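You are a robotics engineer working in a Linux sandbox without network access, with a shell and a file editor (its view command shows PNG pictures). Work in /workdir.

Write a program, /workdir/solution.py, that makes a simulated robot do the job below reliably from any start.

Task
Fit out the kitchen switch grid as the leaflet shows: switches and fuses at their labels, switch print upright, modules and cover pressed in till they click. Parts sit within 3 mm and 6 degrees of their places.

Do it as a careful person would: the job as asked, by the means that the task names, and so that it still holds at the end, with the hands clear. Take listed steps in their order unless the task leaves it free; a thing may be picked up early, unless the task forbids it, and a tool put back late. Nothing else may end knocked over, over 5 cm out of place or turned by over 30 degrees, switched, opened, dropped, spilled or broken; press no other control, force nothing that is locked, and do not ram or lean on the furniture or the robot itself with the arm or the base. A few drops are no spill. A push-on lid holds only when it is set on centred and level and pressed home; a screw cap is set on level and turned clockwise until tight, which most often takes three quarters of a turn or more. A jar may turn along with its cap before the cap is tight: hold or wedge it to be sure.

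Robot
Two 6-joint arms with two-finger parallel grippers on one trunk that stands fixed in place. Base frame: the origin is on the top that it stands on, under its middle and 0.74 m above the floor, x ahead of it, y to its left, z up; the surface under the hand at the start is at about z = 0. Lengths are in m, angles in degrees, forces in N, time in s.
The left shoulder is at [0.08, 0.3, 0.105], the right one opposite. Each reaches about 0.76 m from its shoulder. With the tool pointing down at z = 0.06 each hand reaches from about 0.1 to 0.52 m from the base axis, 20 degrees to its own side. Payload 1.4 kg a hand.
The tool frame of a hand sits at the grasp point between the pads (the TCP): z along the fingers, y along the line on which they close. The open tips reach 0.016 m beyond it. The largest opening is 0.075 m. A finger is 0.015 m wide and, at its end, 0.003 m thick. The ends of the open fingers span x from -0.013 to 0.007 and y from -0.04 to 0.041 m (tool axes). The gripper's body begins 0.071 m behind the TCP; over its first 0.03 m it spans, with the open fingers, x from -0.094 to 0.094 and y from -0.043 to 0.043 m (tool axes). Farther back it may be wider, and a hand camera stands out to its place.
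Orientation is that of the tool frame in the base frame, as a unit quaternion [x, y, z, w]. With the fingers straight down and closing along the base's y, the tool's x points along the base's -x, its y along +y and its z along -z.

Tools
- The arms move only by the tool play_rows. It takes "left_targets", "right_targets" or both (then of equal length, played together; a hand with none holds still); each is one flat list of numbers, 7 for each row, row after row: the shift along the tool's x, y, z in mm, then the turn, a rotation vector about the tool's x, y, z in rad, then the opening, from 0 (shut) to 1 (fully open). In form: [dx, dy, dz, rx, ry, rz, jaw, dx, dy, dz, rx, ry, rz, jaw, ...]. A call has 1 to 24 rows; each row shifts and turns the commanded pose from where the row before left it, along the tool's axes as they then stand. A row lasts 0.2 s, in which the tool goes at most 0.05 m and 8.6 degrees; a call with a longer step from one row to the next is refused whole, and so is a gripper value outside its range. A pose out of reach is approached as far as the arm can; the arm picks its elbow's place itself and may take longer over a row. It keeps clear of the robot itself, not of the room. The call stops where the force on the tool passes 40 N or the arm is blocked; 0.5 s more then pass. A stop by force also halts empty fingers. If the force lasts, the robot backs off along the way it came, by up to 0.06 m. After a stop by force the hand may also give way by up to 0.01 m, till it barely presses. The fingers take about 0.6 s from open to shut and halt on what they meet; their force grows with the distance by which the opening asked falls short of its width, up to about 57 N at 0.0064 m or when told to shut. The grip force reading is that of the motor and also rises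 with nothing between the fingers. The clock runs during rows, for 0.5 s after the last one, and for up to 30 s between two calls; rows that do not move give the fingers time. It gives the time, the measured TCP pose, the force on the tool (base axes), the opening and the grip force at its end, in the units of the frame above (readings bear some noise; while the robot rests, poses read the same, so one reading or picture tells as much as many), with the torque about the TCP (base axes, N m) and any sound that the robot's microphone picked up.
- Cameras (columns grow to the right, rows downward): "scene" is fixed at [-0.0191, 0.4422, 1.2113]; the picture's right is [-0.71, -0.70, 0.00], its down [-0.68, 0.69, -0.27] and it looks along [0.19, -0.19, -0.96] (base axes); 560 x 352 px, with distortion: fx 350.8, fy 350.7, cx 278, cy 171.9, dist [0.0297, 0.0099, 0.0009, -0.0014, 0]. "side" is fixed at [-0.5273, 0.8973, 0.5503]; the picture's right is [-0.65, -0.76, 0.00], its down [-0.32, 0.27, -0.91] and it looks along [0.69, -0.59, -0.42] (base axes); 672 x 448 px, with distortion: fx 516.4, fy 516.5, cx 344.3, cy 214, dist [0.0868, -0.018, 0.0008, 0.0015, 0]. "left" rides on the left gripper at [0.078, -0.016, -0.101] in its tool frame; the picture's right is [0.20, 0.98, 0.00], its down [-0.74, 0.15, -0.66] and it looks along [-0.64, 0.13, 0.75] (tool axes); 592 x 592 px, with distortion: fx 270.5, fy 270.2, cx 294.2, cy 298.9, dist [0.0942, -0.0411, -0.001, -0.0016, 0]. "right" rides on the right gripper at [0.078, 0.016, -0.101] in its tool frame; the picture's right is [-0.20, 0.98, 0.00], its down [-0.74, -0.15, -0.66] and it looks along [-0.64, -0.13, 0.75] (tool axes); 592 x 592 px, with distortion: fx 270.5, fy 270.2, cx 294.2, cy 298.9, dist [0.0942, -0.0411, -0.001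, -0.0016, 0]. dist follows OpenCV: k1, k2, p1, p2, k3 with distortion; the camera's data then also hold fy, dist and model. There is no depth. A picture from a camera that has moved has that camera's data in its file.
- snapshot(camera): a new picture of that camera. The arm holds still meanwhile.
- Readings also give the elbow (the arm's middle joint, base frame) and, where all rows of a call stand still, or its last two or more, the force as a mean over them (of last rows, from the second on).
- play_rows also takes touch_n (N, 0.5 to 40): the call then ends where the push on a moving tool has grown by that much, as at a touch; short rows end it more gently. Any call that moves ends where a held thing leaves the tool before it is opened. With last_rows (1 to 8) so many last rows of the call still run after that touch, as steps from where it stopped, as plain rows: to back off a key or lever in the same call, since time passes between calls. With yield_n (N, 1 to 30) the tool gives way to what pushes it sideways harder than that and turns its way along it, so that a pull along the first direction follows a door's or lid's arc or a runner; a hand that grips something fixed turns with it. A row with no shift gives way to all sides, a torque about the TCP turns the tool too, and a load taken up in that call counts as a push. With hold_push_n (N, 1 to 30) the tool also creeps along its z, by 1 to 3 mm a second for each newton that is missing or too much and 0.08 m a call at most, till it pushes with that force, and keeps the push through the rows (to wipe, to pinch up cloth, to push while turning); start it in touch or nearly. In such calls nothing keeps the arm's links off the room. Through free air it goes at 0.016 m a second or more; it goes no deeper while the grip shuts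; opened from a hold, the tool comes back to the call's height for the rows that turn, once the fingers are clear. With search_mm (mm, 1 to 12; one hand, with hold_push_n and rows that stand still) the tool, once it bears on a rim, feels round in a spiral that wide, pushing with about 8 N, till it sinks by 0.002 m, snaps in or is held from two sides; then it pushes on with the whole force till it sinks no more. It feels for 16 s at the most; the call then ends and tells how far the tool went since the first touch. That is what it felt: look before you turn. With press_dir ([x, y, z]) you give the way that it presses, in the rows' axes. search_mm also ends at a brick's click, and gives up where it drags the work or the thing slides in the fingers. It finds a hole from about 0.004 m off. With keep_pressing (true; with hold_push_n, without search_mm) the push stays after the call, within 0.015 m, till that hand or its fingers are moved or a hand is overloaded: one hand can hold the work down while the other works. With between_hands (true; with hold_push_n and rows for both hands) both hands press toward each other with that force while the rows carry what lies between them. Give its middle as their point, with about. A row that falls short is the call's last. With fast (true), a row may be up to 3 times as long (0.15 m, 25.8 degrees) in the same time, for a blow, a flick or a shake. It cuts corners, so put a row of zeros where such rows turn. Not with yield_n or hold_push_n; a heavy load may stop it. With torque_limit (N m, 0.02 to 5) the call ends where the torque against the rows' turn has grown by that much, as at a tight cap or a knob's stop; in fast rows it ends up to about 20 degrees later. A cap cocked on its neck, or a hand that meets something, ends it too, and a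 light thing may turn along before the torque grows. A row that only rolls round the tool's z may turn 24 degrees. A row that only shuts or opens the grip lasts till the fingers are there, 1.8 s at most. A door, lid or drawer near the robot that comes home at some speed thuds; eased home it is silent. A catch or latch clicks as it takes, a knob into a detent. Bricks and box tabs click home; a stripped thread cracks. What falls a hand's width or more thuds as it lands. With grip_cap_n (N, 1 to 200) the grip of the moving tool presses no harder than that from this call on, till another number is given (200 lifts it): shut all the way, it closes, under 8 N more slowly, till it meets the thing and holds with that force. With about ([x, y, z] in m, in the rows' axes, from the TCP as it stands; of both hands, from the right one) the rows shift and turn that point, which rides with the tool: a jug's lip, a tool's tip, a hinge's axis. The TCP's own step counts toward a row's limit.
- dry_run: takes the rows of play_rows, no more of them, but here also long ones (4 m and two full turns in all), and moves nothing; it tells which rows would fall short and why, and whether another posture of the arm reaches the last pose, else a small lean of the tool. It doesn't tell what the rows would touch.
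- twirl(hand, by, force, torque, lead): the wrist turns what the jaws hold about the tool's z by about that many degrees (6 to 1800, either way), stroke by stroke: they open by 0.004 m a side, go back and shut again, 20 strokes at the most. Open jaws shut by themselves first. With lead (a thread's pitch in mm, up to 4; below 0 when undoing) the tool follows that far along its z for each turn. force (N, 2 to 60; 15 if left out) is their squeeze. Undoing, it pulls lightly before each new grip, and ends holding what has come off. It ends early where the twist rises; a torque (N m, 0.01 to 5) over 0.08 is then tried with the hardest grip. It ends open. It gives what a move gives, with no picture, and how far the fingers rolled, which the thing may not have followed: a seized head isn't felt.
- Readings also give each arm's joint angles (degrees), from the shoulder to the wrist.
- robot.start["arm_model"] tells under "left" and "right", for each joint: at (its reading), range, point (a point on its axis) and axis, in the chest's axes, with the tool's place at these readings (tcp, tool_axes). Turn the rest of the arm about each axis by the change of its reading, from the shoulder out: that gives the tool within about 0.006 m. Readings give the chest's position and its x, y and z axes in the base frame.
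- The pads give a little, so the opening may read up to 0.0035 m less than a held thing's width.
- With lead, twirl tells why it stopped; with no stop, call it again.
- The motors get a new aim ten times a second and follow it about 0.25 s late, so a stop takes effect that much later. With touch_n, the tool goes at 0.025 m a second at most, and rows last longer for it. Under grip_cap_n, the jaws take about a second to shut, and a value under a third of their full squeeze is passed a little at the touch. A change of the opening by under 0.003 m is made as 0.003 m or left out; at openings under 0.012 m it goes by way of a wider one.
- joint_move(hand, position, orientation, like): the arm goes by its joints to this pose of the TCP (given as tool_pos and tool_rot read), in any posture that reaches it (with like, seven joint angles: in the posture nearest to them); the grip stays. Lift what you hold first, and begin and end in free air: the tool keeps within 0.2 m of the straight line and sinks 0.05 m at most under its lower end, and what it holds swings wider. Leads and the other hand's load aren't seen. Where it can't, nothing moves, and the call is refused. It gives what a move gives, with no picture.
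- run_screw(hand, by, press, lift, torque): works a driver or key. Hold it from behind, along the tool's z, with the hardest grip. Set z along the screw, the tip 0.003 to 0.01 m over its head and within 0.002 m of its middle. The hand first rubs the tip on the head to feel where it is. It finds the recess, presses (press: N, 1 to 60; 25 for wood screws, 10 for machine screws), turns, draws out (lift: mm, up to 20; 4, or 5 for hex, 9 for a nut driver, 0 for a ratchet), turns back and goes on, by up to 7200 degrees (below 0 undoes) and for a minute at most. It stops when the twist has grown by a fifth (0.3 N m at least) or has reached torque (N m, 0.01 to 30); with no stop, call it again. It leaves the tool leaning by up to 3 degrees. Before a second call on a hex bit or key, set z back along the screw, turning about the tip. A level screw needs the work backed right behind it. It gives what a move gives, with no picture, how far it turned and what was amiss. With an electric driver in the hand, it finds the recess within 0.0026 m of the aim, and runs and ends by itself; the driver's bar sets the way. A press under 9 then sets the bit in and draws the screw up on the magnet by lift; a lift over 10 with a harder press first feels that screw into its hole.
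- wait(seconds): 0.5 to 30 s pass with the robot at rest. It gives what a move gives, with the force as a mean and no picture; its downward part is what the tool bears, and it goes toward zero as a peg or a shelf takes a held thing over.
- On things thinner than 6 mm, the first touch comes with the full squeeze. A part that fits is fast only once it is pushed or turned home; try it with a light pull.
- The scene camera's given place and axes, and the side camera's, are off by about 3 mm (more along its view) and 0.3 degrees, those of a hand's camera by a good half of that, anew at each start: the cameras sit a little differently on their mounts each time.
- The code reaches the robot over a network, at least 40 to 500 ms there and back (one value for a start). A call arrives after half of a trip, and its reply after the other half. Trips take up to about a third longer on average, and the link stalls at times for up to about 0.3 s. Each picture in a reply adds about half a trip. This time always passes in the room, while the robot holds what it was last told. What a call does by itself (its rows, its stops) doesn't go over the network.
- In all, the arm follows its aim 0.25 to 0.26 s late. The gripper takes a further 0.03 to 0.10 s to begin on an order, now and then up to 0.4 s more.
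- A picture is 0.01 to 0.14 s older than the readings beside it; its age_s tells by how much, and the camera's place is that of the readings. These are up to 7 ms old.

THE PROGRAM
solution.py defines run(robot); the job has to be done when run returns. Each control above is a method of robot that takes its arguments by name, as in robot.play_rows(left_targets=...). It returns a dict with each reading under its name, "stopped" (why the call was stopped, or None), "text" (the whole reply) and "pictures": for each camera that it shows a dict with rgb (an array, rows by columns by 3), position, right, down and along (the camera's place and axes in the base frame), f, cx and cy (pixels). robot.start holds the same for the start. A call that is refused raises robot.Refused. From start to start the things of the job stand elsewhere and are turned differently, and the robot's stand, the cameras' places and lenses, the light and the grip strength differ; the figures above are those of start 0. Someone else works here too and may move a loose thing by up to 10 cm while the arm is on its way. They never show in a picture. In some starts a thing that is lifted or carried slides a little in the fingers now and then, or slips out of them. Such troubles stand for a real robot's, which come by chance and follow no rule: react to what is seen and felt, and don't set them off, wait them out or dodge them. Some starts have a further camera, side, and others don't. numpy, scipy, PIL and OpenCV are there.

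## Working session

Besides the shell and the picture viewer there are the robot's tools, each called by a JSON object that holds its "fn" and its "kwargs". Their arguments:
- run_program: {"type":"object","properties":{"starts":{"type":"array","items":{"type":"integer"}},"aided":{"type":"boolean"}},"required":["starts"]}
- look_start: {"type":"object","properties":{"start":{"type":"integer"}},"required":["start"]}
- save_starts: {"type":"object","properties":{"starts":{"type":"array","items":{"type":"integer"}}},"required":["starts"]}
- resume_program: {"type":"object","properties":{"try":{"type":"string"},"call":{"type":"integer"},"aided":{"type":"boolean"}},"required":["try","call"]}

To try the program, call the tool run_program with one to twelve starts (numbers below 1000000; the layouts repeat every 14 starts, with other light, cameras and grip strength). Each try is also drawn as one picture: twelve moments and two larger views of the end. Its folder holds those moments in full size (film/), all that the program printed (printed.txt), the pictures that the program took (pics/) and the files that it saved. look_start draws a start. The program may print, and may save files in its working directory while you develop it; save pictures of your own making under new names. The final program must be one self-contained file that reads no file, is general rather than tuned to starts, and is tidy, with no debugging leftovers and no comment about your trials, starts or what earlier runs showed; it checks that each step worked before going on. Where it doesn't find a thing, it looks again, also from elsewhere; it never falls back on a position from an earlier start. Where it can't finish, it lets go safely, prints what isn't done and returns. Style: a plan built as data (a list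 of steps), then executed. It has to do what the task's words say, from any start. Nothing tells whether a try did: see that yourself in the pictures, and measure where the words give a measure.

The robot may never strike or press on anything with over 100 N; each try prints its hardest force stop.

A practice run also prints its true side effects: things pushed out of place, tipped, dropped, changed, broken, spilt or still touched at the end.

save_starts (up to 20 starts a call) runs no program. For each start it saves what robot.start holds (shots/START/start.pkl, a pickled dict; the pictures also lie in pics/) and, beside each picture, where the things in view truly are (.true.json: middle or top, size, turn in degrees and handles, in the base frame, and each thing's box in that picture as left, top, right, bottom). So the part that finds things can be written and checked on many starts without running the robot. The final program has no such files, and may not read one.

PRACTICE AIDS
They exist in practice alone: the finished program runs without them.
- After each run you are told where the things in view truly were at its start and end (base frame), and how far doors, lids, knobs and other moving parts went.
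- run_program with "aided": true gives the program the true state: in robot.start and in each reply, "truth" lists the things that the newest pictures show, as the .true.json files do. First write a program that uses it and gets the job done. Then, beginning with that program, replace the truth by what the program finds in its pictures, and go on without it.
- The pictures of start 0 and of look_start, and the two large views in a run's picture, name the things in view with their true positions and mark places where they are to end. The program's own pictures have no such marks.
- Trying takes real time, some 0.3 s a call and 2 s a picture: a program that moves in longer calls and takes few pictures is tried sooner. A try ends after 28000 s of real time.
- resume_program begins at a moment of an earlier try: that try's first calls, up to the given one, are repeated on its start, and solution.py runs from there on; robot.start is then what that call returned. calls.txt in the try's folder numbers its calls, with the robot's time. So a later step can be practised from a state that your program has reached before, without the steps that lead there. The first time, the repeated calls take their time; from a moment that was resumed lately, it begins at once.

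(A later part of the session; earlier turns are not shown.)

```bash
cd /workdir && cat parts/70*
```

```text
# ---------------------------------------------------------------- handling the things

Take = namedtuple("Take", "cost arm grip")
GRASPED = spread(1.5, 0.5, 1.5, 0.6, 0.4, 0.6)  # of a thing just taken, about the fingertips
SLID = spread(4, 0.5, 4, 0.7, 3, 0.7)           # and of one that has moved between them, for each turn tried
AT_TIPS = shift(z=TIP)
APPROACH = 0.032
GAPE = 0.009                                    # by which the open jaws are wider than the thing
FINGER_CORNERS = np.vstack(draw_fingers(MM).corners[:4])
FINGER_SLOPES = np.array([(-6.4 - 0.83 * back, side * y, 15.3 - back) for back in (20, 30, 42, 56, 73)
                          for side in (-1, 1) for y in (1, 8)]) * MM


def eased(form, goal, grip):
    """Where to let go of a thing that is to rest at the goal: tipped so that the tool need lean less."""
    back = -(goal @ grip.pose)[:3, 2]
    lean = np.arccos(np.clip(back[2], -1, 1))
    tip = np.clip(lean - 32 * DEG, 0, (30 if abs(goal[2, 0]) > 0.7 else form.sway) * DEG)
    W = about(goal[:3, 3], twist(untwist(swing(back, UP)) * tip / max(lean, DEG))) @ goal
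    return shift(z=-form.shape.lowest(W)) @ W


class Load:
    """A thing in a hand. held is its pose in the tool's frame, stop where to set it down unless it may go onward."""

    def __init__(self, thing, arm, held, origin, stop):
        self.thing, self.shape, self.arm, self.held = thing, thing.form.shape, arm, held
        self.origin, self.stop, self.onward = origin, stop, stop is None
        self.width, self.setbacks = arm.opening, 0
        self.view = self.mask = None

    def where(self):
        return self.arm.tool() @ self.held

    def grip(self):
        return Grip(inv(self.held), self.width, 0, 0)

    def lost(self):
        return self.arm.opening < self.width / 2

    def gauge(self, doubt, turns=(0,)):
        """Measures how it sits in the hand, trying it turned so far between the fingers, and keeps the picture."""
        arm, view = self.arm, self.arm.snap()
        starts = [inv(arm.camera) @ about((0, 0, TIP), turn(y=angle * DEG)) @ self.held for angle in turns]
        fit = max((view.track(self.shape, T, doubt) for T in starts), key=lambda fit: fit.evidence)
        log('gauge', round(fit.score, 2), untwist(inv(AT_TIPS) @ arm.camera @ fit.T @ inv(self.held) @ AT_TIPS) / U, arm.opening)
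        self.held, self.view = arm.camera @ fit.T, view
        self.mask = view.outline(self.shape, fit.T, 1) > view.outline(draw_fingers(arm.opening), inv(arm.camera), 3)
        arm.outline = np.vstack([FINGERTIPS, move(self.held, self.shape.hull)])

    def gauge_anew(self):
        self.gauge(carried(SLID, inv(self.held) @ AT_TIPS), range(-36, 37, 6))

    def check(self):
        """Makes sure that it still sits as it did. Gives the view, with the load as a blocker."""
        if self.lost():
            raise Trouble(f"the {self.thing.name} has slipped out")
        view = self.arm.snap()
        drift = view.drift(self.view, self.mask)
        log('drift', drift)
        if drift > 1.3:
            raise Trouble(f"the {self.thing.name} has slid in the fingers")
        view.blockers += self.shape.placed(inv(self.arm.camera) @ self.held)
        return view


class Handler(Finder):
    """Gets things into a hand, upright and within reach of their seats in the grid."""

    def __init__(self, robot):
        super().__init__(robot)
        self.load = None
        self.fumbles = []   # poses of the tool in which taking something up or setting it down has failed

    def strain(self, arm, thing, W, grip):
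        """How awkward it is for the arm to come down on the thing at W with this grip."""
        T, shape = W @ grip.pose, thing.form.shape
        if T[2, 2] > -0.6 or abs(T[2, 1]) > 0.5:
            return NEVER
        fingers, slopes = (move(T, points + np.sign(points) * (0, grip.width / 2 + 0.005, 0))
                           for points in (FINGER_CORNERS, FINGER_SLOPES))
        q = arm.solve(T)
        if (not self.allows(arm, q) or not self.allows(arm, arm.solve(shift(z=0.045) @ T))
                or self.room(fingers, 0) < 1.5 * MM or fingers[:, 2].min() < -1.5 * MM):
            return NEVER
        slopes = slopes[np.linalg.norm((slopes - move(W, shape.middle))[:, :2], axis=1) > shape.radius + 0.005]
        reach = distance_across(T[:3, 3], arm.links.base)
        fumbled = sum(np.less(apart(T, other), (0.015, 12 * DEG)).all() for other in self.fumbles)
        body = move(T, GRIPPER_BODY)
        return (8 * (1 + T[2, 2]) + 10 * max(reach - 0.35, 0) + 10 * max(abs(q[5]) - 105 * DEG, 0)
                + 150 * max(0.02 - self.clearance(arm, q), 0) + 12 * (body[:, 2].min() < 0.027) + 3 * fumbled
                + 1.5 * self.crowding(np.vstack([body, slopes])))

    def feasible(self, take, W):
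        """Asks the robot about a grip that brings the gripper near its body; it reckons with the jaws as they stand."""
        arm, T = take.arm, W @ take.grip.pose
        if self.clearance(arm, arm.solve(T)) > 0.03:
            return True
        arm.set_jaws(take.grip.width + GAPE)
        stops = [arm.solve(shift(x, y, z) @ T) for z in (APPROACH, -0.002) for x, y, _ in ring(0.003, 0.003, 0)]
        return all(q is not None for q in stops) and arm.accepts(self.route(arm, stops[0]), stops)

    def takes(self, thing, W, grips):
        """The ways to take up the thing at W, the best first."""
        takes = [Take(self.strain(arm, thing, W, grip) + 0.5 * (not arm.busy) + 2 * (not arm.calibrated)
                      + (3 if stands(W) else 8) * (grip.askew > 0) + grip.askew / 4, arm, grip)
                 for arm in self.arms for grip in grips]
        return sorted((take for take in takes if take.cost < NEVER), key=lambda take: take.cost)

    def best_seat(self, arm, thing, seats, grip):
        """The least strain of bringing the thing to one of these seats, and that seat."""
        strains = [self.strain(arm, thing, self.grid @ seat, grip) for seat in seats]
        return min(strains), seats[np.argmin(strains)]

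    def direct(self, thing, W, seats):
        """The ways to take the thing at W straight to one of its seats, the best first."""
        takes = self.takes(thing, W, [grip for grip in thing.form.grips if grip.cost < NEVER and stands(W)])
        takes = [Take(cost + grip.cost + 2 * self.best_seat(arm, thing, seats, grip)[0], arm, grip)
                 for cost, arm, grip in takes]
        return sorted((take for take in takes if take.cost < 12), key=lambda take: take.cost)

    def onward_cost(self, thing, W, seats):
        """Of taking the thing at W to a seat or, if it lies, of standing it up on the spot."""
        if stands(W):
            return min([NEVER] + [take.cost for take in self.direct(thing, W, seats)])
        upright = about(W[:3, 3], swing(W[:3, 2], UP)) @ W
        return 10 + min([30] + [cost + self.strain(arm, thing, eased(thing.form, upright, grip), grip)
                                for cost, arm, grip in self.takes(thing, W, thing.form.grips)])

    def free_places(self, arm, seat, size):
        """Places on the bench that are not known to be taken, those handiest for this arm and for the seat first."""
        places = lattice(np.arange(0.16, 0.53 - size, 0.02), np.arange(-0.7, 0.7, 0.02))
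        strain = {each: np.abs(np.linalg.norm(places - each.links.base, axis=1) - 0.28) for each in self.arms}
        fitters = [each for each in self.arms
                   if each is self.main or distance_across((self.grid @ seat)[:3, 3], each.links.base) < 0.41]
        costs = (strain[arm] + 2 * np.min([strain[each] for each in fitters], 0)
                 + 0.1 * np.linalg.norm(places - self.grid[:3, 3], axis=1))
        chosen = []
        for place in places[np.argsort(costs)]:
            if (self.on_bench(place) and not self.on_grid(place, 0.025 + size) and self.bare(place, size) is not False
                    and all(distance_across(place, other) > 0.07 for other in chosen)):
                chosen.append(place)
                yield place

    def best_stopover(self, thing, W, takes, seats, size):
        """The take and the pose in which to set the thing down that cost least, with the way onward."""
        form, options = thing.form, []
        others = [] if stands(W) else [*form.tumbles[:4], pose(squared(form, W)[:3, :3])]
        rests = [resting(form.shape, R) for R in [np.eye(4), *others]]
        for place in itertools.islice(self.free_places(takes[0].arm, seats[0], size), 6):
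            unseen = 0 if self.bare(place, size) else NEVER if self.load else 0.5
            for yaw, rest in itertools.product(np.arange(8) * np.pi / 4, rests):
                goal = shift(*place) @ turn(z=yaw) @ rest
                costs = [cost + self.strain(arm, thing, eased(form, goal, grip), grip) for cost, arm, grip in takes]
                options.append((unseen + min(costs), takes[np.argmin(costs)], goal))
        best = NEVER, None, None
        for cost, take, goal in sorted(options, key=lambda option: option[0]):
            if cost + 10 * (not stands(goal)) < best[0]:
                cost += self.onward_cost(thing, goal, seats)
                best = (cost, take, goal) if cost < best[0] else best
        log('relay', best[0], best[1] and (best[1].arm.hand, best[1].grip.lean, best[1].grip.width, best[2][:3, 3], best[2][:3, 2]))
        return best[1:]

    def stopover(self, thing, W, takes, seats):
        """With which of these takes to move the thing at W, and where to let go, so that it can go on to its seat."""
        size = max(0.04, 0.9 * thing.form.shape.radius)
        for _ in range(5 if takes else 0):
            take, goal = self.best_stopover(thing, W, takes, seats, size)
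            if take is None:
                break
            place = move(goal, thing.form.shape.middle)
            for spin in (0, 80):
                if not self.load:
                    self.inspect(place, spin)
                if self.bare(place, size) is not False:
                    return take, eased(thing.form, goal, take.grip)
        raise Trouble(f"there is no way to bring the {thing.name} within reach")

    def pick(self, thing, W, take, stop=None):
        """Takes the thing up from where it rests."""
        (_, arm, grip), shape, above = take, thing.form.shape, shift(z=APPROACH)
        perched = tilt(thing.form, W) > 3 * DEG
        self.calibrate(arm)
        arm.set_jaws(grip.width + GAPE)
        self.travel(arm, arm.solve(above @ W @ grip.pose))
        for _ in range(3):
            doubt = level(ON_BENCH + perched * spread(0, 0, 1, 3, 3, 0), W)
            W = self.measure(arm, arm.snap(), shape, W, doubt, good=0.25)
            if W is None:
                raise Trouble(f"the {thing.name} is no longer where it was")
            distance, angle = apart(arm.tool(), above @ W @ grip.pose)
            log('pick', distance, angle / DEG)
            if distance < 0.008 and angle < 6 * DEG:
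                break
            arm.glide(above @ W @ grip.pose)
        arm.glide(shift(z=0.02) @ W @ grip.pose)
        arm.settle(shift(z=0.02) @ W @ grip.pose, (0, 0, TIP), 3 * MM)
        arm.glide(shift(z=0.002) @ W @ grip.pose)
        arm.settle(W @ grip.pose, (0, 0, TIP), 1.2 * MM)
        off = untwist(inv(arm.tool() @ AT_TIPS) @ W @ grip.pose @ AT_TIPS) * (1, 0, 1, 0, 1, 0)
        self.forget(move(W, shape.middle))
        arm.set_jaws(0)
        arm.take_stock()
        log('opening', arm.opening, arm.force, off / U)
        width = arm.opening + 1.3 * MM
        if not (8 * MM < width if grip.askew else abs(width - grip.width) < 2.8 * MM):
            raise Trouble(f"the jaws did not close on the {thing.name}")
        self.clutter[self.cells(W[:3, 3], shape.radius + 0.02)] = np.nan
        self.load = load = Load(thing, arm, AT_TIPS @ twist(off) @ inv(grip.pose @ AT_TIPS), W, stop)
        turned = carried(level(spread(4, 4, 1, 2, 2, 0.6 * grip.askew), W), shift(*shape.middle)) * (grip.askew > 0)
        load.gauge(carried(GRASPED, inv(load.held) @ AT_TIPS) + turned)
        arm.glide(above @ arm.tool())
        if perched:
            load.gauge_anew()

    def let_go(self, arm, wider=GAPE):
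        """Opens the hand and lifts it clear; where the robot will not go straight up, it finds its own way."""
        self.load, arm.outline, arm.adrift, opening = None, FINGERTIPS, True, arm.opening + wider
        for _ in range(2):
            with suppress(Trouble):
                arm.set_jaws(opening)
                arm.take_stock()
                return arm.glide(shift(z=APPROACH) @ arm.tool())
        arm.goal = self.raised(arm, arm.parked)
        arm.anchor()
        arm.take_stock()

    def push(self, arm, first, last):
        """Ramps a downward force on the fingertips up or down."""
        forces = np.linspace(first, last, int(abs(last - first) / (1.5 if last > first else 8)) + 2)[1:]
        tips = move(arm.tool(), (0, 0, TIP))
        arm.follow([arm.goal] * len(forces), [arm.links.torques(arm.goal, tips, -force * UP) for force in forces])

    def set_down(self, goal):
        load, arm = self.load, self.load.arm
        home = goal @ inv(load.held)
        self.fumbles.append(home)
        self.travel(arm, arm.solve(shift(z=0.015) @ home))
        load.check()
        arm.settle(shift(z=0.005) @ home, load.held[:3, 3], 3 * MM)
        arm.follow(arm.line(shift(z=-0.003) @ home, 0.002))
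        self.push(arm, 0, 2)
        log('set down', untwist(inv(goal) @ load.where()) / U, arm.force)
        arm.follow([arm.q] * 2)
        self.fumbles.pop()
        self.leads[load.thing.name] = [move(goal, load.shape.middle)]
        self.let_go(arm)

    def take_up(self, thing, seats):
        """Finds the thing and picks it up: for one of its seats if that can be done, else for a stopover."""
        W = self.find(thing)
        take, stop = next((take for take in self.direct(thing, W, seats) if self.feasible(take, W)), None), None
        log(thing.name, W[:3, 3], yaw_of(W) / DEG, take and (take.arm.hand, take.cost, take.grip.lean), W[:3, 2])
        if take is None:
            grips = [*thing.form.grips, *(loose_grips(thing.form, W) if thing.form.tumbles else ())]
            takes = (take for take in self.takes(thing, W, grips)[:60] if self.feasible(take, W))
            take, stop = self.stopover(thing, W, list(itertools.islice(takes, 8 if stands(W) else 24)), seats)
        self.fumbles.append(W @ take.grip.pose)
        self.pick(thing, W, take, stop)
        self.fumbles.pop()
        self.leads[thing.name].clear()

    def fetch(self, thing, seats):
        """Gets the thing into a hand that can take it to one of its seats, and gives that seat."""
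        for _ in range(6):
            if self.load is None:
                self.take_up(thing, seats)
            load = self.load
            strain, seat = self.best_seat(load.arm, thing, seats, load.grip())
            if load.onward and strain < NEVER:
                return seat
            if load.stop is None and thing.form is CARRIER:
                load.stop = self.stopover(thing, load.origin, [Take(0, load.arm, load.grip())], seats)[1]
            self.set_down(load.origin if load.stop is None else load.stop)
        raise Trouble(f"the {thing.name} does not come within reach")

    def recover(self):
        """After a trouble: measures anew how a load sits, or notes where it was lost, and brings empty hands clear."""
        self.upset, load = True, self.load
        if load:
            load.setbacks += 1
            load.onward &= load.setbacks < 2
            lost_at = load.where()[:3, 3] * (1, 1, 0)
            with suppress(Trouble):
                if not load.lost():
                    self.travel(load.arm, load.arm.solve(shift(z=0.05) @ load.origin @ inv(load.held)))
                    load.gauge_anew()
            if load.lost():
                self.losses[load.thing.name] = [lost_at, load.origin[:3, 3]]
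                self.load = load = None
        for arm in self.arms:
            if arm.busy and self.main and not (load and load.arm is arm):
                self.let_go(arm)
```

View /workdir/w/a.png

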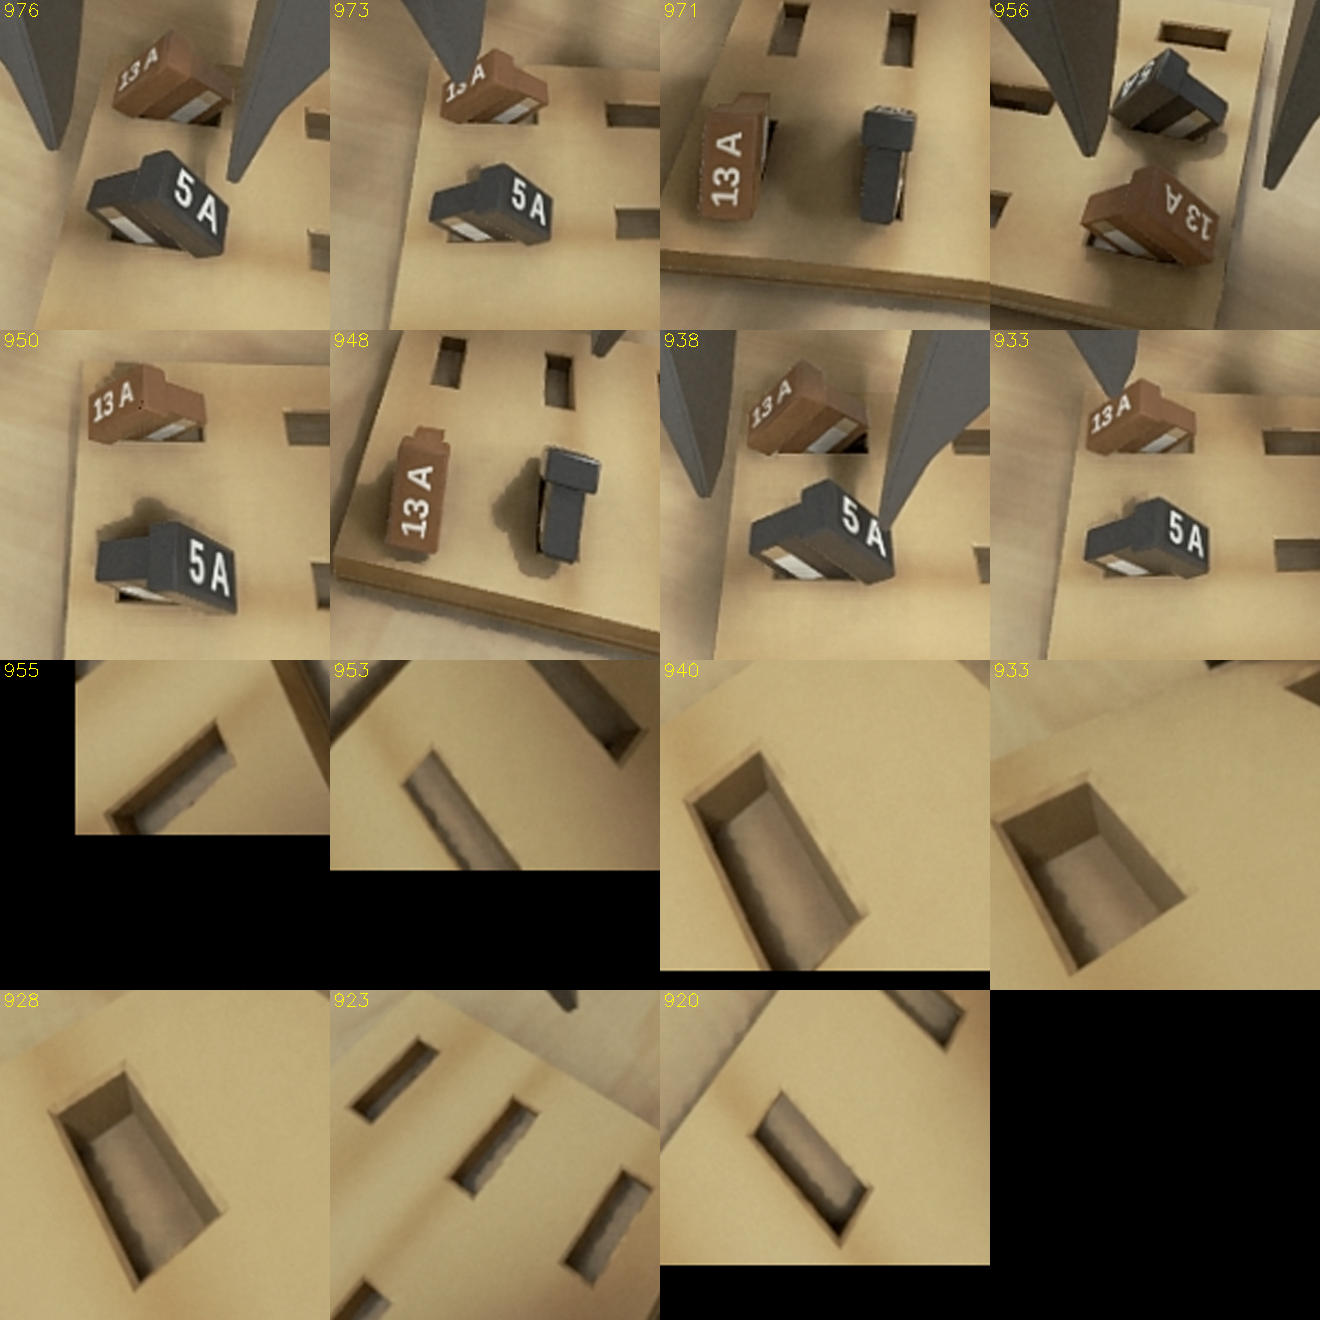

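```bash
cd /workdir && cat parts/80* && cat w/t16.py && cat w/lib.py && cat w/f.sh
```

```text
# ---------------------------------------------------------------- the job

HOVER = 0.026                                   # of a plate over the grid, with the fingers just clear of the carriers
HOPS = [(0, 0), (1.1, 0), (-1.1, 0), (0, 0.9), (0, -0.9)]   # mm off a slot, try after try
FIRM, LIGHT = 55, 12                            # the most force, in N, for what clicks home and for what does not
TRIES = 8

Step = namedtuple("Step", "words action arguments", defaults=((),))
Laid = namedtuple("Laid", "arm q clicks")       # the hand that let go of a thing, its readings then, its clicks before


class Job(Handler):
    def __init__(self, robot):
        super().__init__(robot)
        self.laid, self.done = None, []

    def press(self, arm, most):
        """Presses harder and harder until something clicks, and eases off."""
        force, clicks = 0, arm.clicks
        with suppress(Trouble):
            while arm.clicks == clicks and force < most:
                step = 10 if not force else 5 if arm.force[2] < 30 else 2.5
                self.push(arm, force, force + step)
                force += step
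                log('    press', force, arm.tool()[:3, 3] / MM, arm.force, arm.clicks - clicks)
            self.push(arm, force, 0)

    def align(self, seat, height, within):
        """Brings the load so high over its seat, by sight. Gives the seat's pose as the arm sees it."""
        load, arm = self.load, self.load.arm
        for _ in range(6):
            grid = self.measure(arm, load.check(), self.assembly)
            if grid is None:
                raise Trouble("the grid does not show clearly")
            miss = untwist(inv(shift(z=height) @ grid @ seat) @ load.where())
            log('miss', miss / U)
            if np.abs(miss[:2]).max() < within and abs(miss[2]) < 3 * MM and np.abs(miss[3:]).max() < DEG:
                break
            goal = shift(z=height) @ grid @ seat @ inv(load.held)
            if miss[2] > 0.008:
                arm.glide(shift(z=0.003) @ goal)
            arm.settle(goal, load.held[:3, 3], 0.7 * within)
        return grid @ seat

    def lower(self, W, height):
        """Lowers the load to so high over its seat at W. Gives the height that it has got to."""
        load, arm = self.load, self.load.arm
        arm.follow(arm.line(shift(z=height) @ W @ inv(load.held), 0.0025))
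        log('   ', untwist(inv(W) @ load.where()) / U, arm.force, arm.clicks)
        return (inv(W) @ load.where())[2, 3]

    def insert(self, seat):
        """Pushes the load into its slot: a module till it clicks, a carrier till it is down."""
        load, arm, depth = self.load, self.load.arm, BODY * MM
        snaps = load.thing.form is not CARRIER
        self.travel(arm, arm.solve(shift(z=depth + 0.02) @ self.grid @ seat @ inv(load.held)))
        for x, y in HOPS:
            W, clicks = self.align(seat @ shift(x * MM, y * MM), depth + 0.003, 0.6 * MM), arm.clicks
            with suppress(Trouble):
                if self.lower(W, 0.009) < 0.014:
                    self.lower(W, 0)
                    if arm.clicks == clicks:
                        self.press(arm, FIRM if snaps else 10)
            log('   ', untwist(inv(W) @ load.where()) / U, arm.force, arm.clicks - clicks)
            if load.lost() or (arm.clicks > clicks if snaps else (inv(W) @ load.where())[2, 3] < 0.004):
                return self.release(GAPE, clicks)
            arm.glide(shift(z=depth + 0.005) @ W @ inv(load.held))
        raise Trouble(f"the {load.thing.name} does not go in")

    def release(self, wider, clicks):
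        arm = self.load.arm
        self.laid = Laid(arm, arm.q, clicks)
        self.let_go(arm, wider)

    def seat_offset(self, thing, seat, doubt):
        """Looks at what was laid in the grid. Gives its seat's pose as the arm sees it, and how far off it lies."""
        arm, shape = self.laid.arm, thing.form.shape
        for spin in (None, 0, 45, -45):
            view = arm.snap() if spin is None else self.look(arm, (self.grid @ seat)[:3, 3], spin)
            if view is None:
                continue
            fingers = view.blockers
            view.blockers = fingers + shape.placed(inv(view.T) @ self.grid @ seat)
            grid = self.measure(arm, view, self.assembly, good=0.25)
            if grid is not None:
                view.blockers = fingers + self.assembly.placed(inv(view.T) @ grid @ shift(z=-MM))
                T = inv(view.T) @ grid @ seat
                fit = view.track(shape, T @ shift(z=0.002), doubt)
                log('lies', round(fit.score, 2), untwist(inv(T) @ fit.T) / U)
                if fit.score > GOOD_FIT and (inv(T) @ fit.T)[2, 3] > -0.005:
                    return grid @ seat, inv(T) @ fit.T
        self.laid = None
        raise Trouble(f"the {thing.name} does not show in its place")

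    def press_on(self, point, most, drag=None):
        """Presses on a point of what was laid in the grid with the shut fingers, after dragging it along."""
        arm = self.laid.arm
        home = pose(arm.tool(self.laid.q)[:3, :3], point) @ inv(AT_TIPS)
        arm.set_jaws(0)
        self.travel(arm, arm.solve(shift(z=0.025) @ home))
        arm.settle(shift(z=0.02) @ home, (0, 0, TIP), 1.5 * MM)
        arm.follow(arm.line(home, 0.004))
        log('touch', untwist(inv(home) @ arm.tool()) / U, arm.force, drag)
        for reach in () if drag is None else (1.5, 3):
            arm.follow(arm.line(shift(*drag[:2] * reach, -0.004) @ home, 0.001))
        self.press(arm, most)
        arm.glide(shift(z=0.045) @ home)

    def clicked(self):
        return self.laid.arm.clicks > self.laid.clicks

    def fitted(self, thing, seat, weight=1.0):
        self.laid, self.assembly = None, self.assembly.plus(thing.form.shape, seat, weight)

    def fit_part(self, thing, seats):
        """A module is home when it has clicked, a carrier when it is seen to be down."""
        form = thing.form
        if not self.laid:
            self.insert(self.fetch(thing, seats))
        for slack in (0.003, 0.006, 0.006):
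            if self.clicked():
                return self.fitted(thing, seats[0])
            W, off = self.seat_offset(thing, seats[0], spread(0.4, 0.4, 4, 1, 1, 0.7))
            if form is CARRIER and off[2, 3] < slack:
                return self.fitted(thing, seats[0])
            self.press_on(move(W, (0, 0, form.shape.top + off[2, 3])), LIGHT if form is CARRIER else FIRM)
        raise Trouble(f"the {thing.name} does not go home")

    def fit_plate(self, thing, seat):
        """Lets a plate sink over the modules from as low as the fingers can hold it, nudges it on if it hangs, and
        presses it: the frame till it lies flat, the cover till it clicks."""
        form, pressed = thing.form, False
        if not self.laid:
            over = self.fetch(thing, either_way(shift(z=HOVER)))
            arm = self.load.arm
            self.travel(arm, arm.solve(shift(z=0.015) @ self.grid @ over @ inv(self.load.held)))
            self.align(over, 0, 0.5 * MM)
            self.release(0.006, arm.clicks)
        for x in (0, 0, 0.04, -0.04, 0, 0.07, -0.07, 0):
            W, off = self.seat_offset(thing, seat, spread(2, 2, 5, 4, 3, 1))
            point = (x, 0, form.shape.top)
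            hangs = move(off, form.face)[:, 2].max() > point[2] + 0.005
            if self.clicked() if form is COVER else pressed and not hangs:
                return self.fitted(thing, seat, 0.3)
            if hangs:
                self.press_on(move(W @ off, point), LIGHT, move(W, point) - move(W @ off, point))
            else:
                self.press_on(move(W @ off, point), FIRM if form is COVER else LIGHT)
            pressed = not hangs
        raise Trouble(f"the {thing.name} does not go home")

    def work_off(self, stage):
        """Does the steps of one stage, and tells whether all are done. A step that runs into trouble is taken up
        again: at once while its part is in a hand or in the grid, else after the others."""
        queue, tries = [step for step in stage if step.words not in self.done], Counter()
        while queue and tries[queue[0].words] < TRIES:
            step = queue[0]
            tries[step.words] += 1
            log.step(self, step)
            try:
                step.action(self, *step.arguments)
                self.done.append(queue.pop(0).words)
            except Exception as trouble:
                log('TROUBLE', trouble if isinstance(trouble, Trouble) else __import__('traceback').format_exc())
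                print(f"Could not yet {step.words}: {trouble}")
                self.recover()
                if not (self.load or self.laid):
                    queue.append(queue.pop(0))
        return not queue

    def finish(self):
        """Puts back what is still held, and parks the arms."""
        if self.load:
            with suppress(Trouble):
                self.set_down(self.load.origin)
        if self.load:
            self.let_go(self.load.arm)
        for arm in self.arms:
            if arm.busy and self.main:
                with suppress(Trouble):
                    self.park(arm)


# ---------------------------------------------------------------- the plan, stage by stage as in the leaflet

SWITCHES = [("oven", "red"), ("hob", "black"), ("hood", "grey"),
            ("microwave", "yellow"), ("fridge", "green"), ("washer", "blue")]
FUSES = [("13 A", "brown"), ("3 A", "red"), ("3 A", "red"), ("13 A", "brown"), ("5 A", "black"), ("13 A", "brown")]


def slot(column, row, height):
    return shift((column - 2.5) * PITCH * MM, row * ROW * MM, height * MM)


def either_way(seat):
    return [seat, seat @ FLIP]


def switch_step(column):
    name, colour = SWITCHES[column]
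    thing = Thing(f"{name} switch", SWITCH, colour)
    return Step(f"fit the {thing.name}", Job.fit_part, (thing, [slot(column, 1, -BODY)]))


def module_step(column):
    thing = Thing("fuse module", HOLDER, "white")
    seats = either_way(slot(column, -1, -BODY))
    return Step(f"fit the {SWITCHES[column][0]}'s {thing.name}", Job.fit_part, (thing, seats))


def fuse_step(column):
    rating, colour = FUSES[column]
    thing = Thing(f"{rating} fuse carrier", CARRIER, colour, rating)
    seats = either_way(slot(column, -1, HEAD - BODY - STEM))
    return Step(f"fit the {SWITCHES[column][0]}'s {thing.name}", Job.fit_part, (thing, seats))


PLAN = [
    [Step("find the grid", Job.find_grid)],
    [switch_step(column) for column in (0, 1, 2)],
    [switch_step(column) for column in (3, 4, 5)],
    [module_step(column) for column in range(6)],
    [fuse_step(column) for column in (0, 1, 2)],
    [fuse_step(column) for column in (3, 4, 5)],
    [Step("lay the locking frame on", Job.fit_plate, (Thing("locking frame", FRAME, "black"), shift(z=3 * MM)))],
    [Step("press the cover on", Job.fit_plate, (Thing("cover", COVER, "white"), shift(z=7 * MM)))],
]


def run(robot):
    job = Job(robot)
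    try:
        for stage in PLAN:
            if not job.work_off(stage):
                break
    finally:
        job.finish()
    left = [step.words for stage in PLAN for step in stage if step.words not in job.done]
    print("Not done: " + "; ".join(left) if left else "The grid is fitted out.")
from lib import *
def crop(r,n,place,half=75,sc=2.2):
    v=r.view(n); 
    if not r.tracks(n): return np.zeros((int(2*half*sc),)*2+(3,),np.uint8)
    return overlay(v,[],half,sc,at=v.pixels(move(inv(v.T),place)[None])[0])
if __name__=='__main__':
  ims=[]
  r=Run(36,122); ns=[n for n in r.F if 906<n<985 and r.call(n)[1]['camera']!='scene']; print(ns)
  ims+=[crop(r,n,(0.16,-0.08,0.02)) for n in ns[:8]]
  r=Run(36,123); ns=[n for n in r.F if 915<n<1030 and r.call(n)[1]['camera']!='scene' and r.tracks(n)]; print(ns)
  ns=[n for n in ns if r.view(n).sees(move(inv(r.view(n).T),[(0.17,-0.11,0.02)])).all()]; print(ns)
  ims+=[crop(r,n,(0.17,-0.11,0.02)) for n in ns[:8]]
  sheet(ims,4)
import sys,pickle,glob,json; sys.path.insert(0,'/workdir/src')
from sol import *
import sol
np.set_printoptions(precision=2,suppress=True,linewidth=200)
U=(MM,MM,MM,DEG,DEG,DEG)
class Run:
    def __init__(s,n,st='*'):
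        s.dir=glob.glob(f'/workdir/runs/{n:03d}_start{st}')[0]; s.L=L=pickle.load(open(s.dir+'/log.pkl','rb')); s.n0=L.get('n0',0)
        s.F=dict(zip([i for i,c in enumerate(L['calls'],s.n0+1) if c[0]=='snapshot'][::-1],sorted([f for f in glob.glob(s.dir+'/pics/*.png') if '/000_' not in f],key=lambda f:int(f.split('/')[-1].split('_')[0]))[::-1]))
    def call(s,n): return s.L['calls'][n-1-s.n0]
    def tracks(s,n): return [t for t in s.L['tracks'] if t['n']==n]
    def view(s,n,T=None):
        c=s.call(n); cam=c[1]['camera']; p=dict(c[2]['pictures'][cam]); p['rgb']=cv2.imread(s.F[n])[...,::-1].copy()
        tr=s.tracks(n); v=View(p,T if T is not None else tr[-1]['cam'] if tr else None); v.n=n; v.hand=cam
        if cam!='scene':
            v.mount=[t['mount'] for t in s.L['tracks'] if t.get('hand')==cam][-1]
            v.opening=next(s.call(k)[2][cam+'_opening'] for k in range(n,0,-1) if cam+'_opening' in s.call(k)[2])
            v.blockers=draw_fingers(v.opening).placed(inv(v.mount))
        return v
def overlay(v,items,half=45,sc=5,at=None):
    """items: (shape,T); crop about the first item"""
    c=v.pixels(move(items[0][1],items[0][0].middle)[None])[0] if at is None else np.array(at)
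    M=np.array([[sc,0,-(c[0]-half)*sc],[0,sc,-(c[1]-half)*sc]],float)
    im=cv2.warpAffine((255*(v.rgb[...,::-1]/255)**.8).astype(np.uint8),M,(int(2*half*sc),)*2,flags=cv2.INTER_CUBIC)
    for (sh,T),col in zip(items,[(0,255,0),(255,0,255),(255,255,0)]*9):
        for u in v.pixels(move(T,sh.points[v.shown(sh,T)]))@M[:,:2].T+M[:,2]: cv2.circle(im,tuple(int(round(a)) for a in u),1,col,-1)
    im=im[::-1,::-1].copy(); cv2.putText(im,str(v.n),(3,16),0,.6,(0,255,255),1); return im
def sheet(ims,cols,f='/workdir/w/a.png'):
    ims=ims+[ims[0]*0]*(-len(ims)%cols); cv2.imwrite(f,np.vstack([np.hstack(ims[k:k+cols]) for k in range(0,len(ims),cols)]))
import os
sol.Fit.__new__.__defaults__=(0,)
def load_ck(run,st,k):
    f=glob.glob(f'/workdir/runs/{run:03d}_start{st}/ck{k:02d}_*.pkl')[0]
    class Un(pickle.Unpickler):
        def persistent_load(s,i): return None if i=='robot' else getattr(sol,i)
    return Un(open(f,'rb')).load()[0]
def load_pk(f):
    class Un(pickle.Unpickler):
        def persistent_load(s,i): return None if i=='robot' else getattr(sol,i)
    return Un(open(f,'rb')).load()

STEPS=[x for stage in PLAN for x in stage]
def thing(k): return STEPS[k].arguments[0]
middle=lambda s:s.middle; radius=lambda s:s.radius; lowest=lambda s,W:s.lowest(W)
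f () 
{ 
    awk -F'[][]' -v a=$2 -v b=$3 '$2>=a && $2<=b' runs/$1/log.txt | grep -v errors | grep -v '^ ' | sed 's/np.float64//g' | cut -c1-${4:-170}
}
```

```bash
cd /workdir && source w/f.sh && f 036_start123 960 1130 | cut -c1-220
```

```text
[961]   measure part 961 0.66 [-1.59 -2.67 -0.21 -0.07 -0.02 -0.43] ('at', array([164.37,   1.98,  -0.17]), (133.5))
[961] pick 0.0062 0.4887
[968] opening 0.03 [ 0.6  0.2 -0.3] [ 1.13 -0.   -0.31  0.    0.06 -0.  ]
[969] gauge 0.63 [-0.1   0.11 -0.24 -0.03  0.03  0.03] 0.03
[972] drift 0.0
[972]   measure grid 972 0.51 [-0.21 -0.03 -0.36  0.05 -0.18  0.04] 
[972] miss [ 2.1  -1.21 19.86 -0.66 -0.41 -0.03]
[981] drift 0.2
[981]   measure grid 981 0.49 [-0.17  0.06 -0.18 -0.03 -0.11  0.01] 
[981] miss [ 0.17  0.67 -1.22  0.25 -0.06  0.14]
[983] drift 0.2
[983]   measure grid 983 0.5 [ 0.03 -0.04  0.26 -0.07 -0.08 -0.  ] 
[983] miss [-0.05  0.12 -0.09 -0.18  0.07  0.24]
[984]     [-0.14  0.19  8.69  0.35 -0.05 -0.11] [0.3 1.2 0.9] 12
[985]     [ 0.06  0.04  0.84  0.41 -0.06 -0.35] [ 0.3 -1.6  2.1] 12
[986]     press 10 [224.37 293.53  75.14] [-0.4  0.5  9.4] 0
[987]     [-0.26 -0.21 -0.46  0.15 -0.15 -0.19] [-0.2  1.5 -1.4] 0
[990]   measure grid 990 0.49 [-0.21 -0.31  0.09 -0.06 -0.09 -0.  ] 
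[990] lies 0.64 [-0.07 -0.25  0.06  0.62 -0.14 -0.04]
[990] === step 18 t 1969.3 real 3675 MB 453 fit the washer's 13 A fuse carrier
[990]   sighted 955 13 A fuse carrier [161.31   1.23  14.53] 0 0.558 True
[990]   sighted 955 13 A fuse carrier [161.33   1.25  14.52] 0 0.559 True
[990]   sighted 953 13 A fuse carrier [162.     1.18  16.86] 0 0.5576 True
[990]   sighted 925 13 A fuse carrier [226.53 -51.47   8.04] 81 0.5487 True
[1000]   sighted 1000 13 A fuse carrier [ 160.01 -102.07   33.68] 85 0.549 True
[1019]   sighted 1019 13 A fuse carrier [338.47 268.83  24.56] 0 0.4753 False
[1034]   sighted 1034 13 A fuse carrier [389.51 128.95  -2.26] 180 0.4251 False
[1036]   sighted 1036 13 A fuse carrier [165.27 -64.73  29.93] 180 0.4503 False
[1040] TROUBLE the 13 A fuse carrier is not to be seen
[1043] === step 18 t 2161.5 real 4022 MB 507 fit the washer's 13 A fuse carrier
[1046]   sighted 1046 13 A fuse carrier [159.32 -85.24  32.76] 85 0.4126 False
[1054]   sighted 1054 13 A fuse carrier [ 222.99 -179.06   30.57] 0 0.3863 False
[1074]   sighted 1074 13 A fuse carrier [336.91 250.18  15.57] 0 0.4996 True
[1074]   sighted 1074 13 A fuse carrier [336.92 245.64  14.88] 0 0.5204 True
[1076]   sighted 1076 13 A fuse carrier [214.91 407.53  23.  ] 0 0.2804 True
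[1091]   sighted 1091 13 A fuse carrier [364.31 -46.07  33.11] 180 0.4065 False
[1095] TROUBLE the 13 A fuse carrier is not to be seen
[1097] === step 18 t 2354.7 real 4355 MB 507 fit the washer's 13 A fuse carrier
[1102]   sighted 1102 13 A fuse carrier [ 213.56 -159.99   28.39] 85 0.4043 False
[1104]   sighted 1104 13 A fuse carrier [ 218.14 -160.8    24.95] 85 0.4273 False
[1109]   sighted 1109 13 A fuse carrier [369.49 -43.27  18.7 ] 81 0.4245 False
[1123]   sighted 1123 13 A fuse carrier [339.33 259.62   7.99] 0 0.3962 False
```

```bash
cd /workdir && awk -F'[][]' '$2>=920 && $2<=1042' runs/036_start123/log.txt | grep -v 'errors' | cut -c1-200 | grep -v 'measure\|drift\|miss ' | head -80; sed -n 990,1012p runs/036_start123/calls.txt | cut -c1-160
```

```text
[920]   sighted 920 13 A fuse carrier [225.35 -52.46   8.24] 81 0.6431 True
[920]   sighted 920 13 A fuse carrier [ 220.69 -112.51   29.26] 0 0.3602 False
[920]   sighted 920 13 A fuse carrier [ 166.58 -104.78   32.38] 85 0.5167 True
[923]   second 923 0.6093 0.6661 [ 0.37  0.19 -0.85 -0.52  0.    0.08] [-0.38 -0.91  0.16]
[923] 13 A fuse carrier [ 0.23 -0.04  0.  ] -112.8211 None [-0.38 -0.91  0.16]
[923] relay 17.4657 ('right', -50, 0.031, array([0.16, 0.  , 0.  ]), array([0., 0., 1.]))
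[928] pick 0.0034 0.9106
[932] opening 0.03 [0.3 0.3 2.5] [ 1.02  0.    0.8  -0.    0.14  0.  ]
[933] gauge 0.42 [-1.11 -0.08 -0.33 -0.    0.12  0.06] 0.03
[937] TROUBLE the 13 A fuse carrier has slid in the fingers
[940] gauge 0.59 [ 2.07 -0.07 -2.96 -0.22  0.79  0.27] 0.03
[940] === step 16 t 1881.3 real 3509 MB 453 fit the microwave's 13 A fuse carrier
[946] set down [ 0.63 -1.1   9.    0.01 -1.12 -0.5 ] [ 1.8 -0.4 14.6]
[953]   sighted 953 13 A fuse carrier [162.32   1.52  15.68] 0 0.5533 True
[955]   second 955 0.5485 0.8365 [ 0.38  0.66 -0.24  0.    0.    0.07] [-0.  0.  1.]
[955] 13 A fuse carrier [0.16 0.   0.  ] 133.945 ('left', np.float64(0.5000449409884986), 0) [-0.  0.  1.]
[961] pick 0.0062 0.4887
[968] opening 0.03 [ 0.6  0.2 -0.3] [ 1.13 -0.   -0.31  0.    0.06 -0.  ]
[969] gauge 0.63 [-0.1   0.11 -0.24 -0.03  0.03  0.03] 0.03
[984]     [-0.14  0.19  8.69  0.35 -0.05 -0.11] [0.3 1.2 0.9] 12
[985]     [ 0.06  0.04  0.84  0.41 -0.06 -0.35] [ 0.3 -1.6  2.1] 12
[986]     press 10 [224.37 293.53  75.14] [-0.4  0.5  9.4] 0
[987]     [-0.26 -0.21 -0.46  0.15 -0.15 -0.19] [-0.2  1.5 -1.4] 0
[990] lies 0.64 [-0.07 -0.25  0.06  0.62 -0.14 -0.04]
[990] === step 18 t 1969.3 real 3675 MB 453 fit the washer's 13 A fuse carrier
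[990]   sighted 955 13 A fuse carrier [161.31   1.23  14.53] 0 0.558 True
[990]   sighted 955 13 A fuse carrier [161.33   1.25  14.52] 0 0.559 True
[990]   sighted 953 13 A fuse carrier [162.     1.18  16.86] 0 0.5576 True
[990]   sighted 925 13 A fuse carrier [226.53 -51.47   8.04] 81 0.5487 True
[1000]   sighted 1000 13 A fuse carrier [ 160.01 -102.07   33.68] 85 0.549 True
[1019]   sighted 1019 13 A fuse carrier [338.47 268.83  24.56] 0 0.4753 False
[1034]   sighted 1034 13 A fuse carrier [389.51 128.95  -2.26] 180 0.4251 False
[1036]   sighted 1036 13 A fuse carrier [165.27 -64.73  29.93] 180 0.4503 False
[1040] TROUBLE the 13 A fuse carrier is not to be seen
990 1969.5 s snapshot
991 1984.2 s play_rows
992 1985.0 s joint_move
993 1985.2 s snapshot
994 1997.2 s play_rows
995 1999.8 s play_rows
996 2000.0 s snapshot
997 2006.8 s play_rows
998 2006.9 s snapshot
999 2010.5 s play_rows
1000 2010.6 s snapshot
1001 2018.0 s play_rows
1002 2018.1 s snapshot
1003 2025.6 s play_rows
1004 2027.5 s play_rows
1005 2031.7 s play_rows
1006 2031.8 s snapshot
1007 2039.5 s play_rows
1008 2041.3 s play_rows
1009 2041.4 s snapshot
1010 2049.7 s play_rows
1011 2054.7 s play_rows
1012 2054.8 s snapshot
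```

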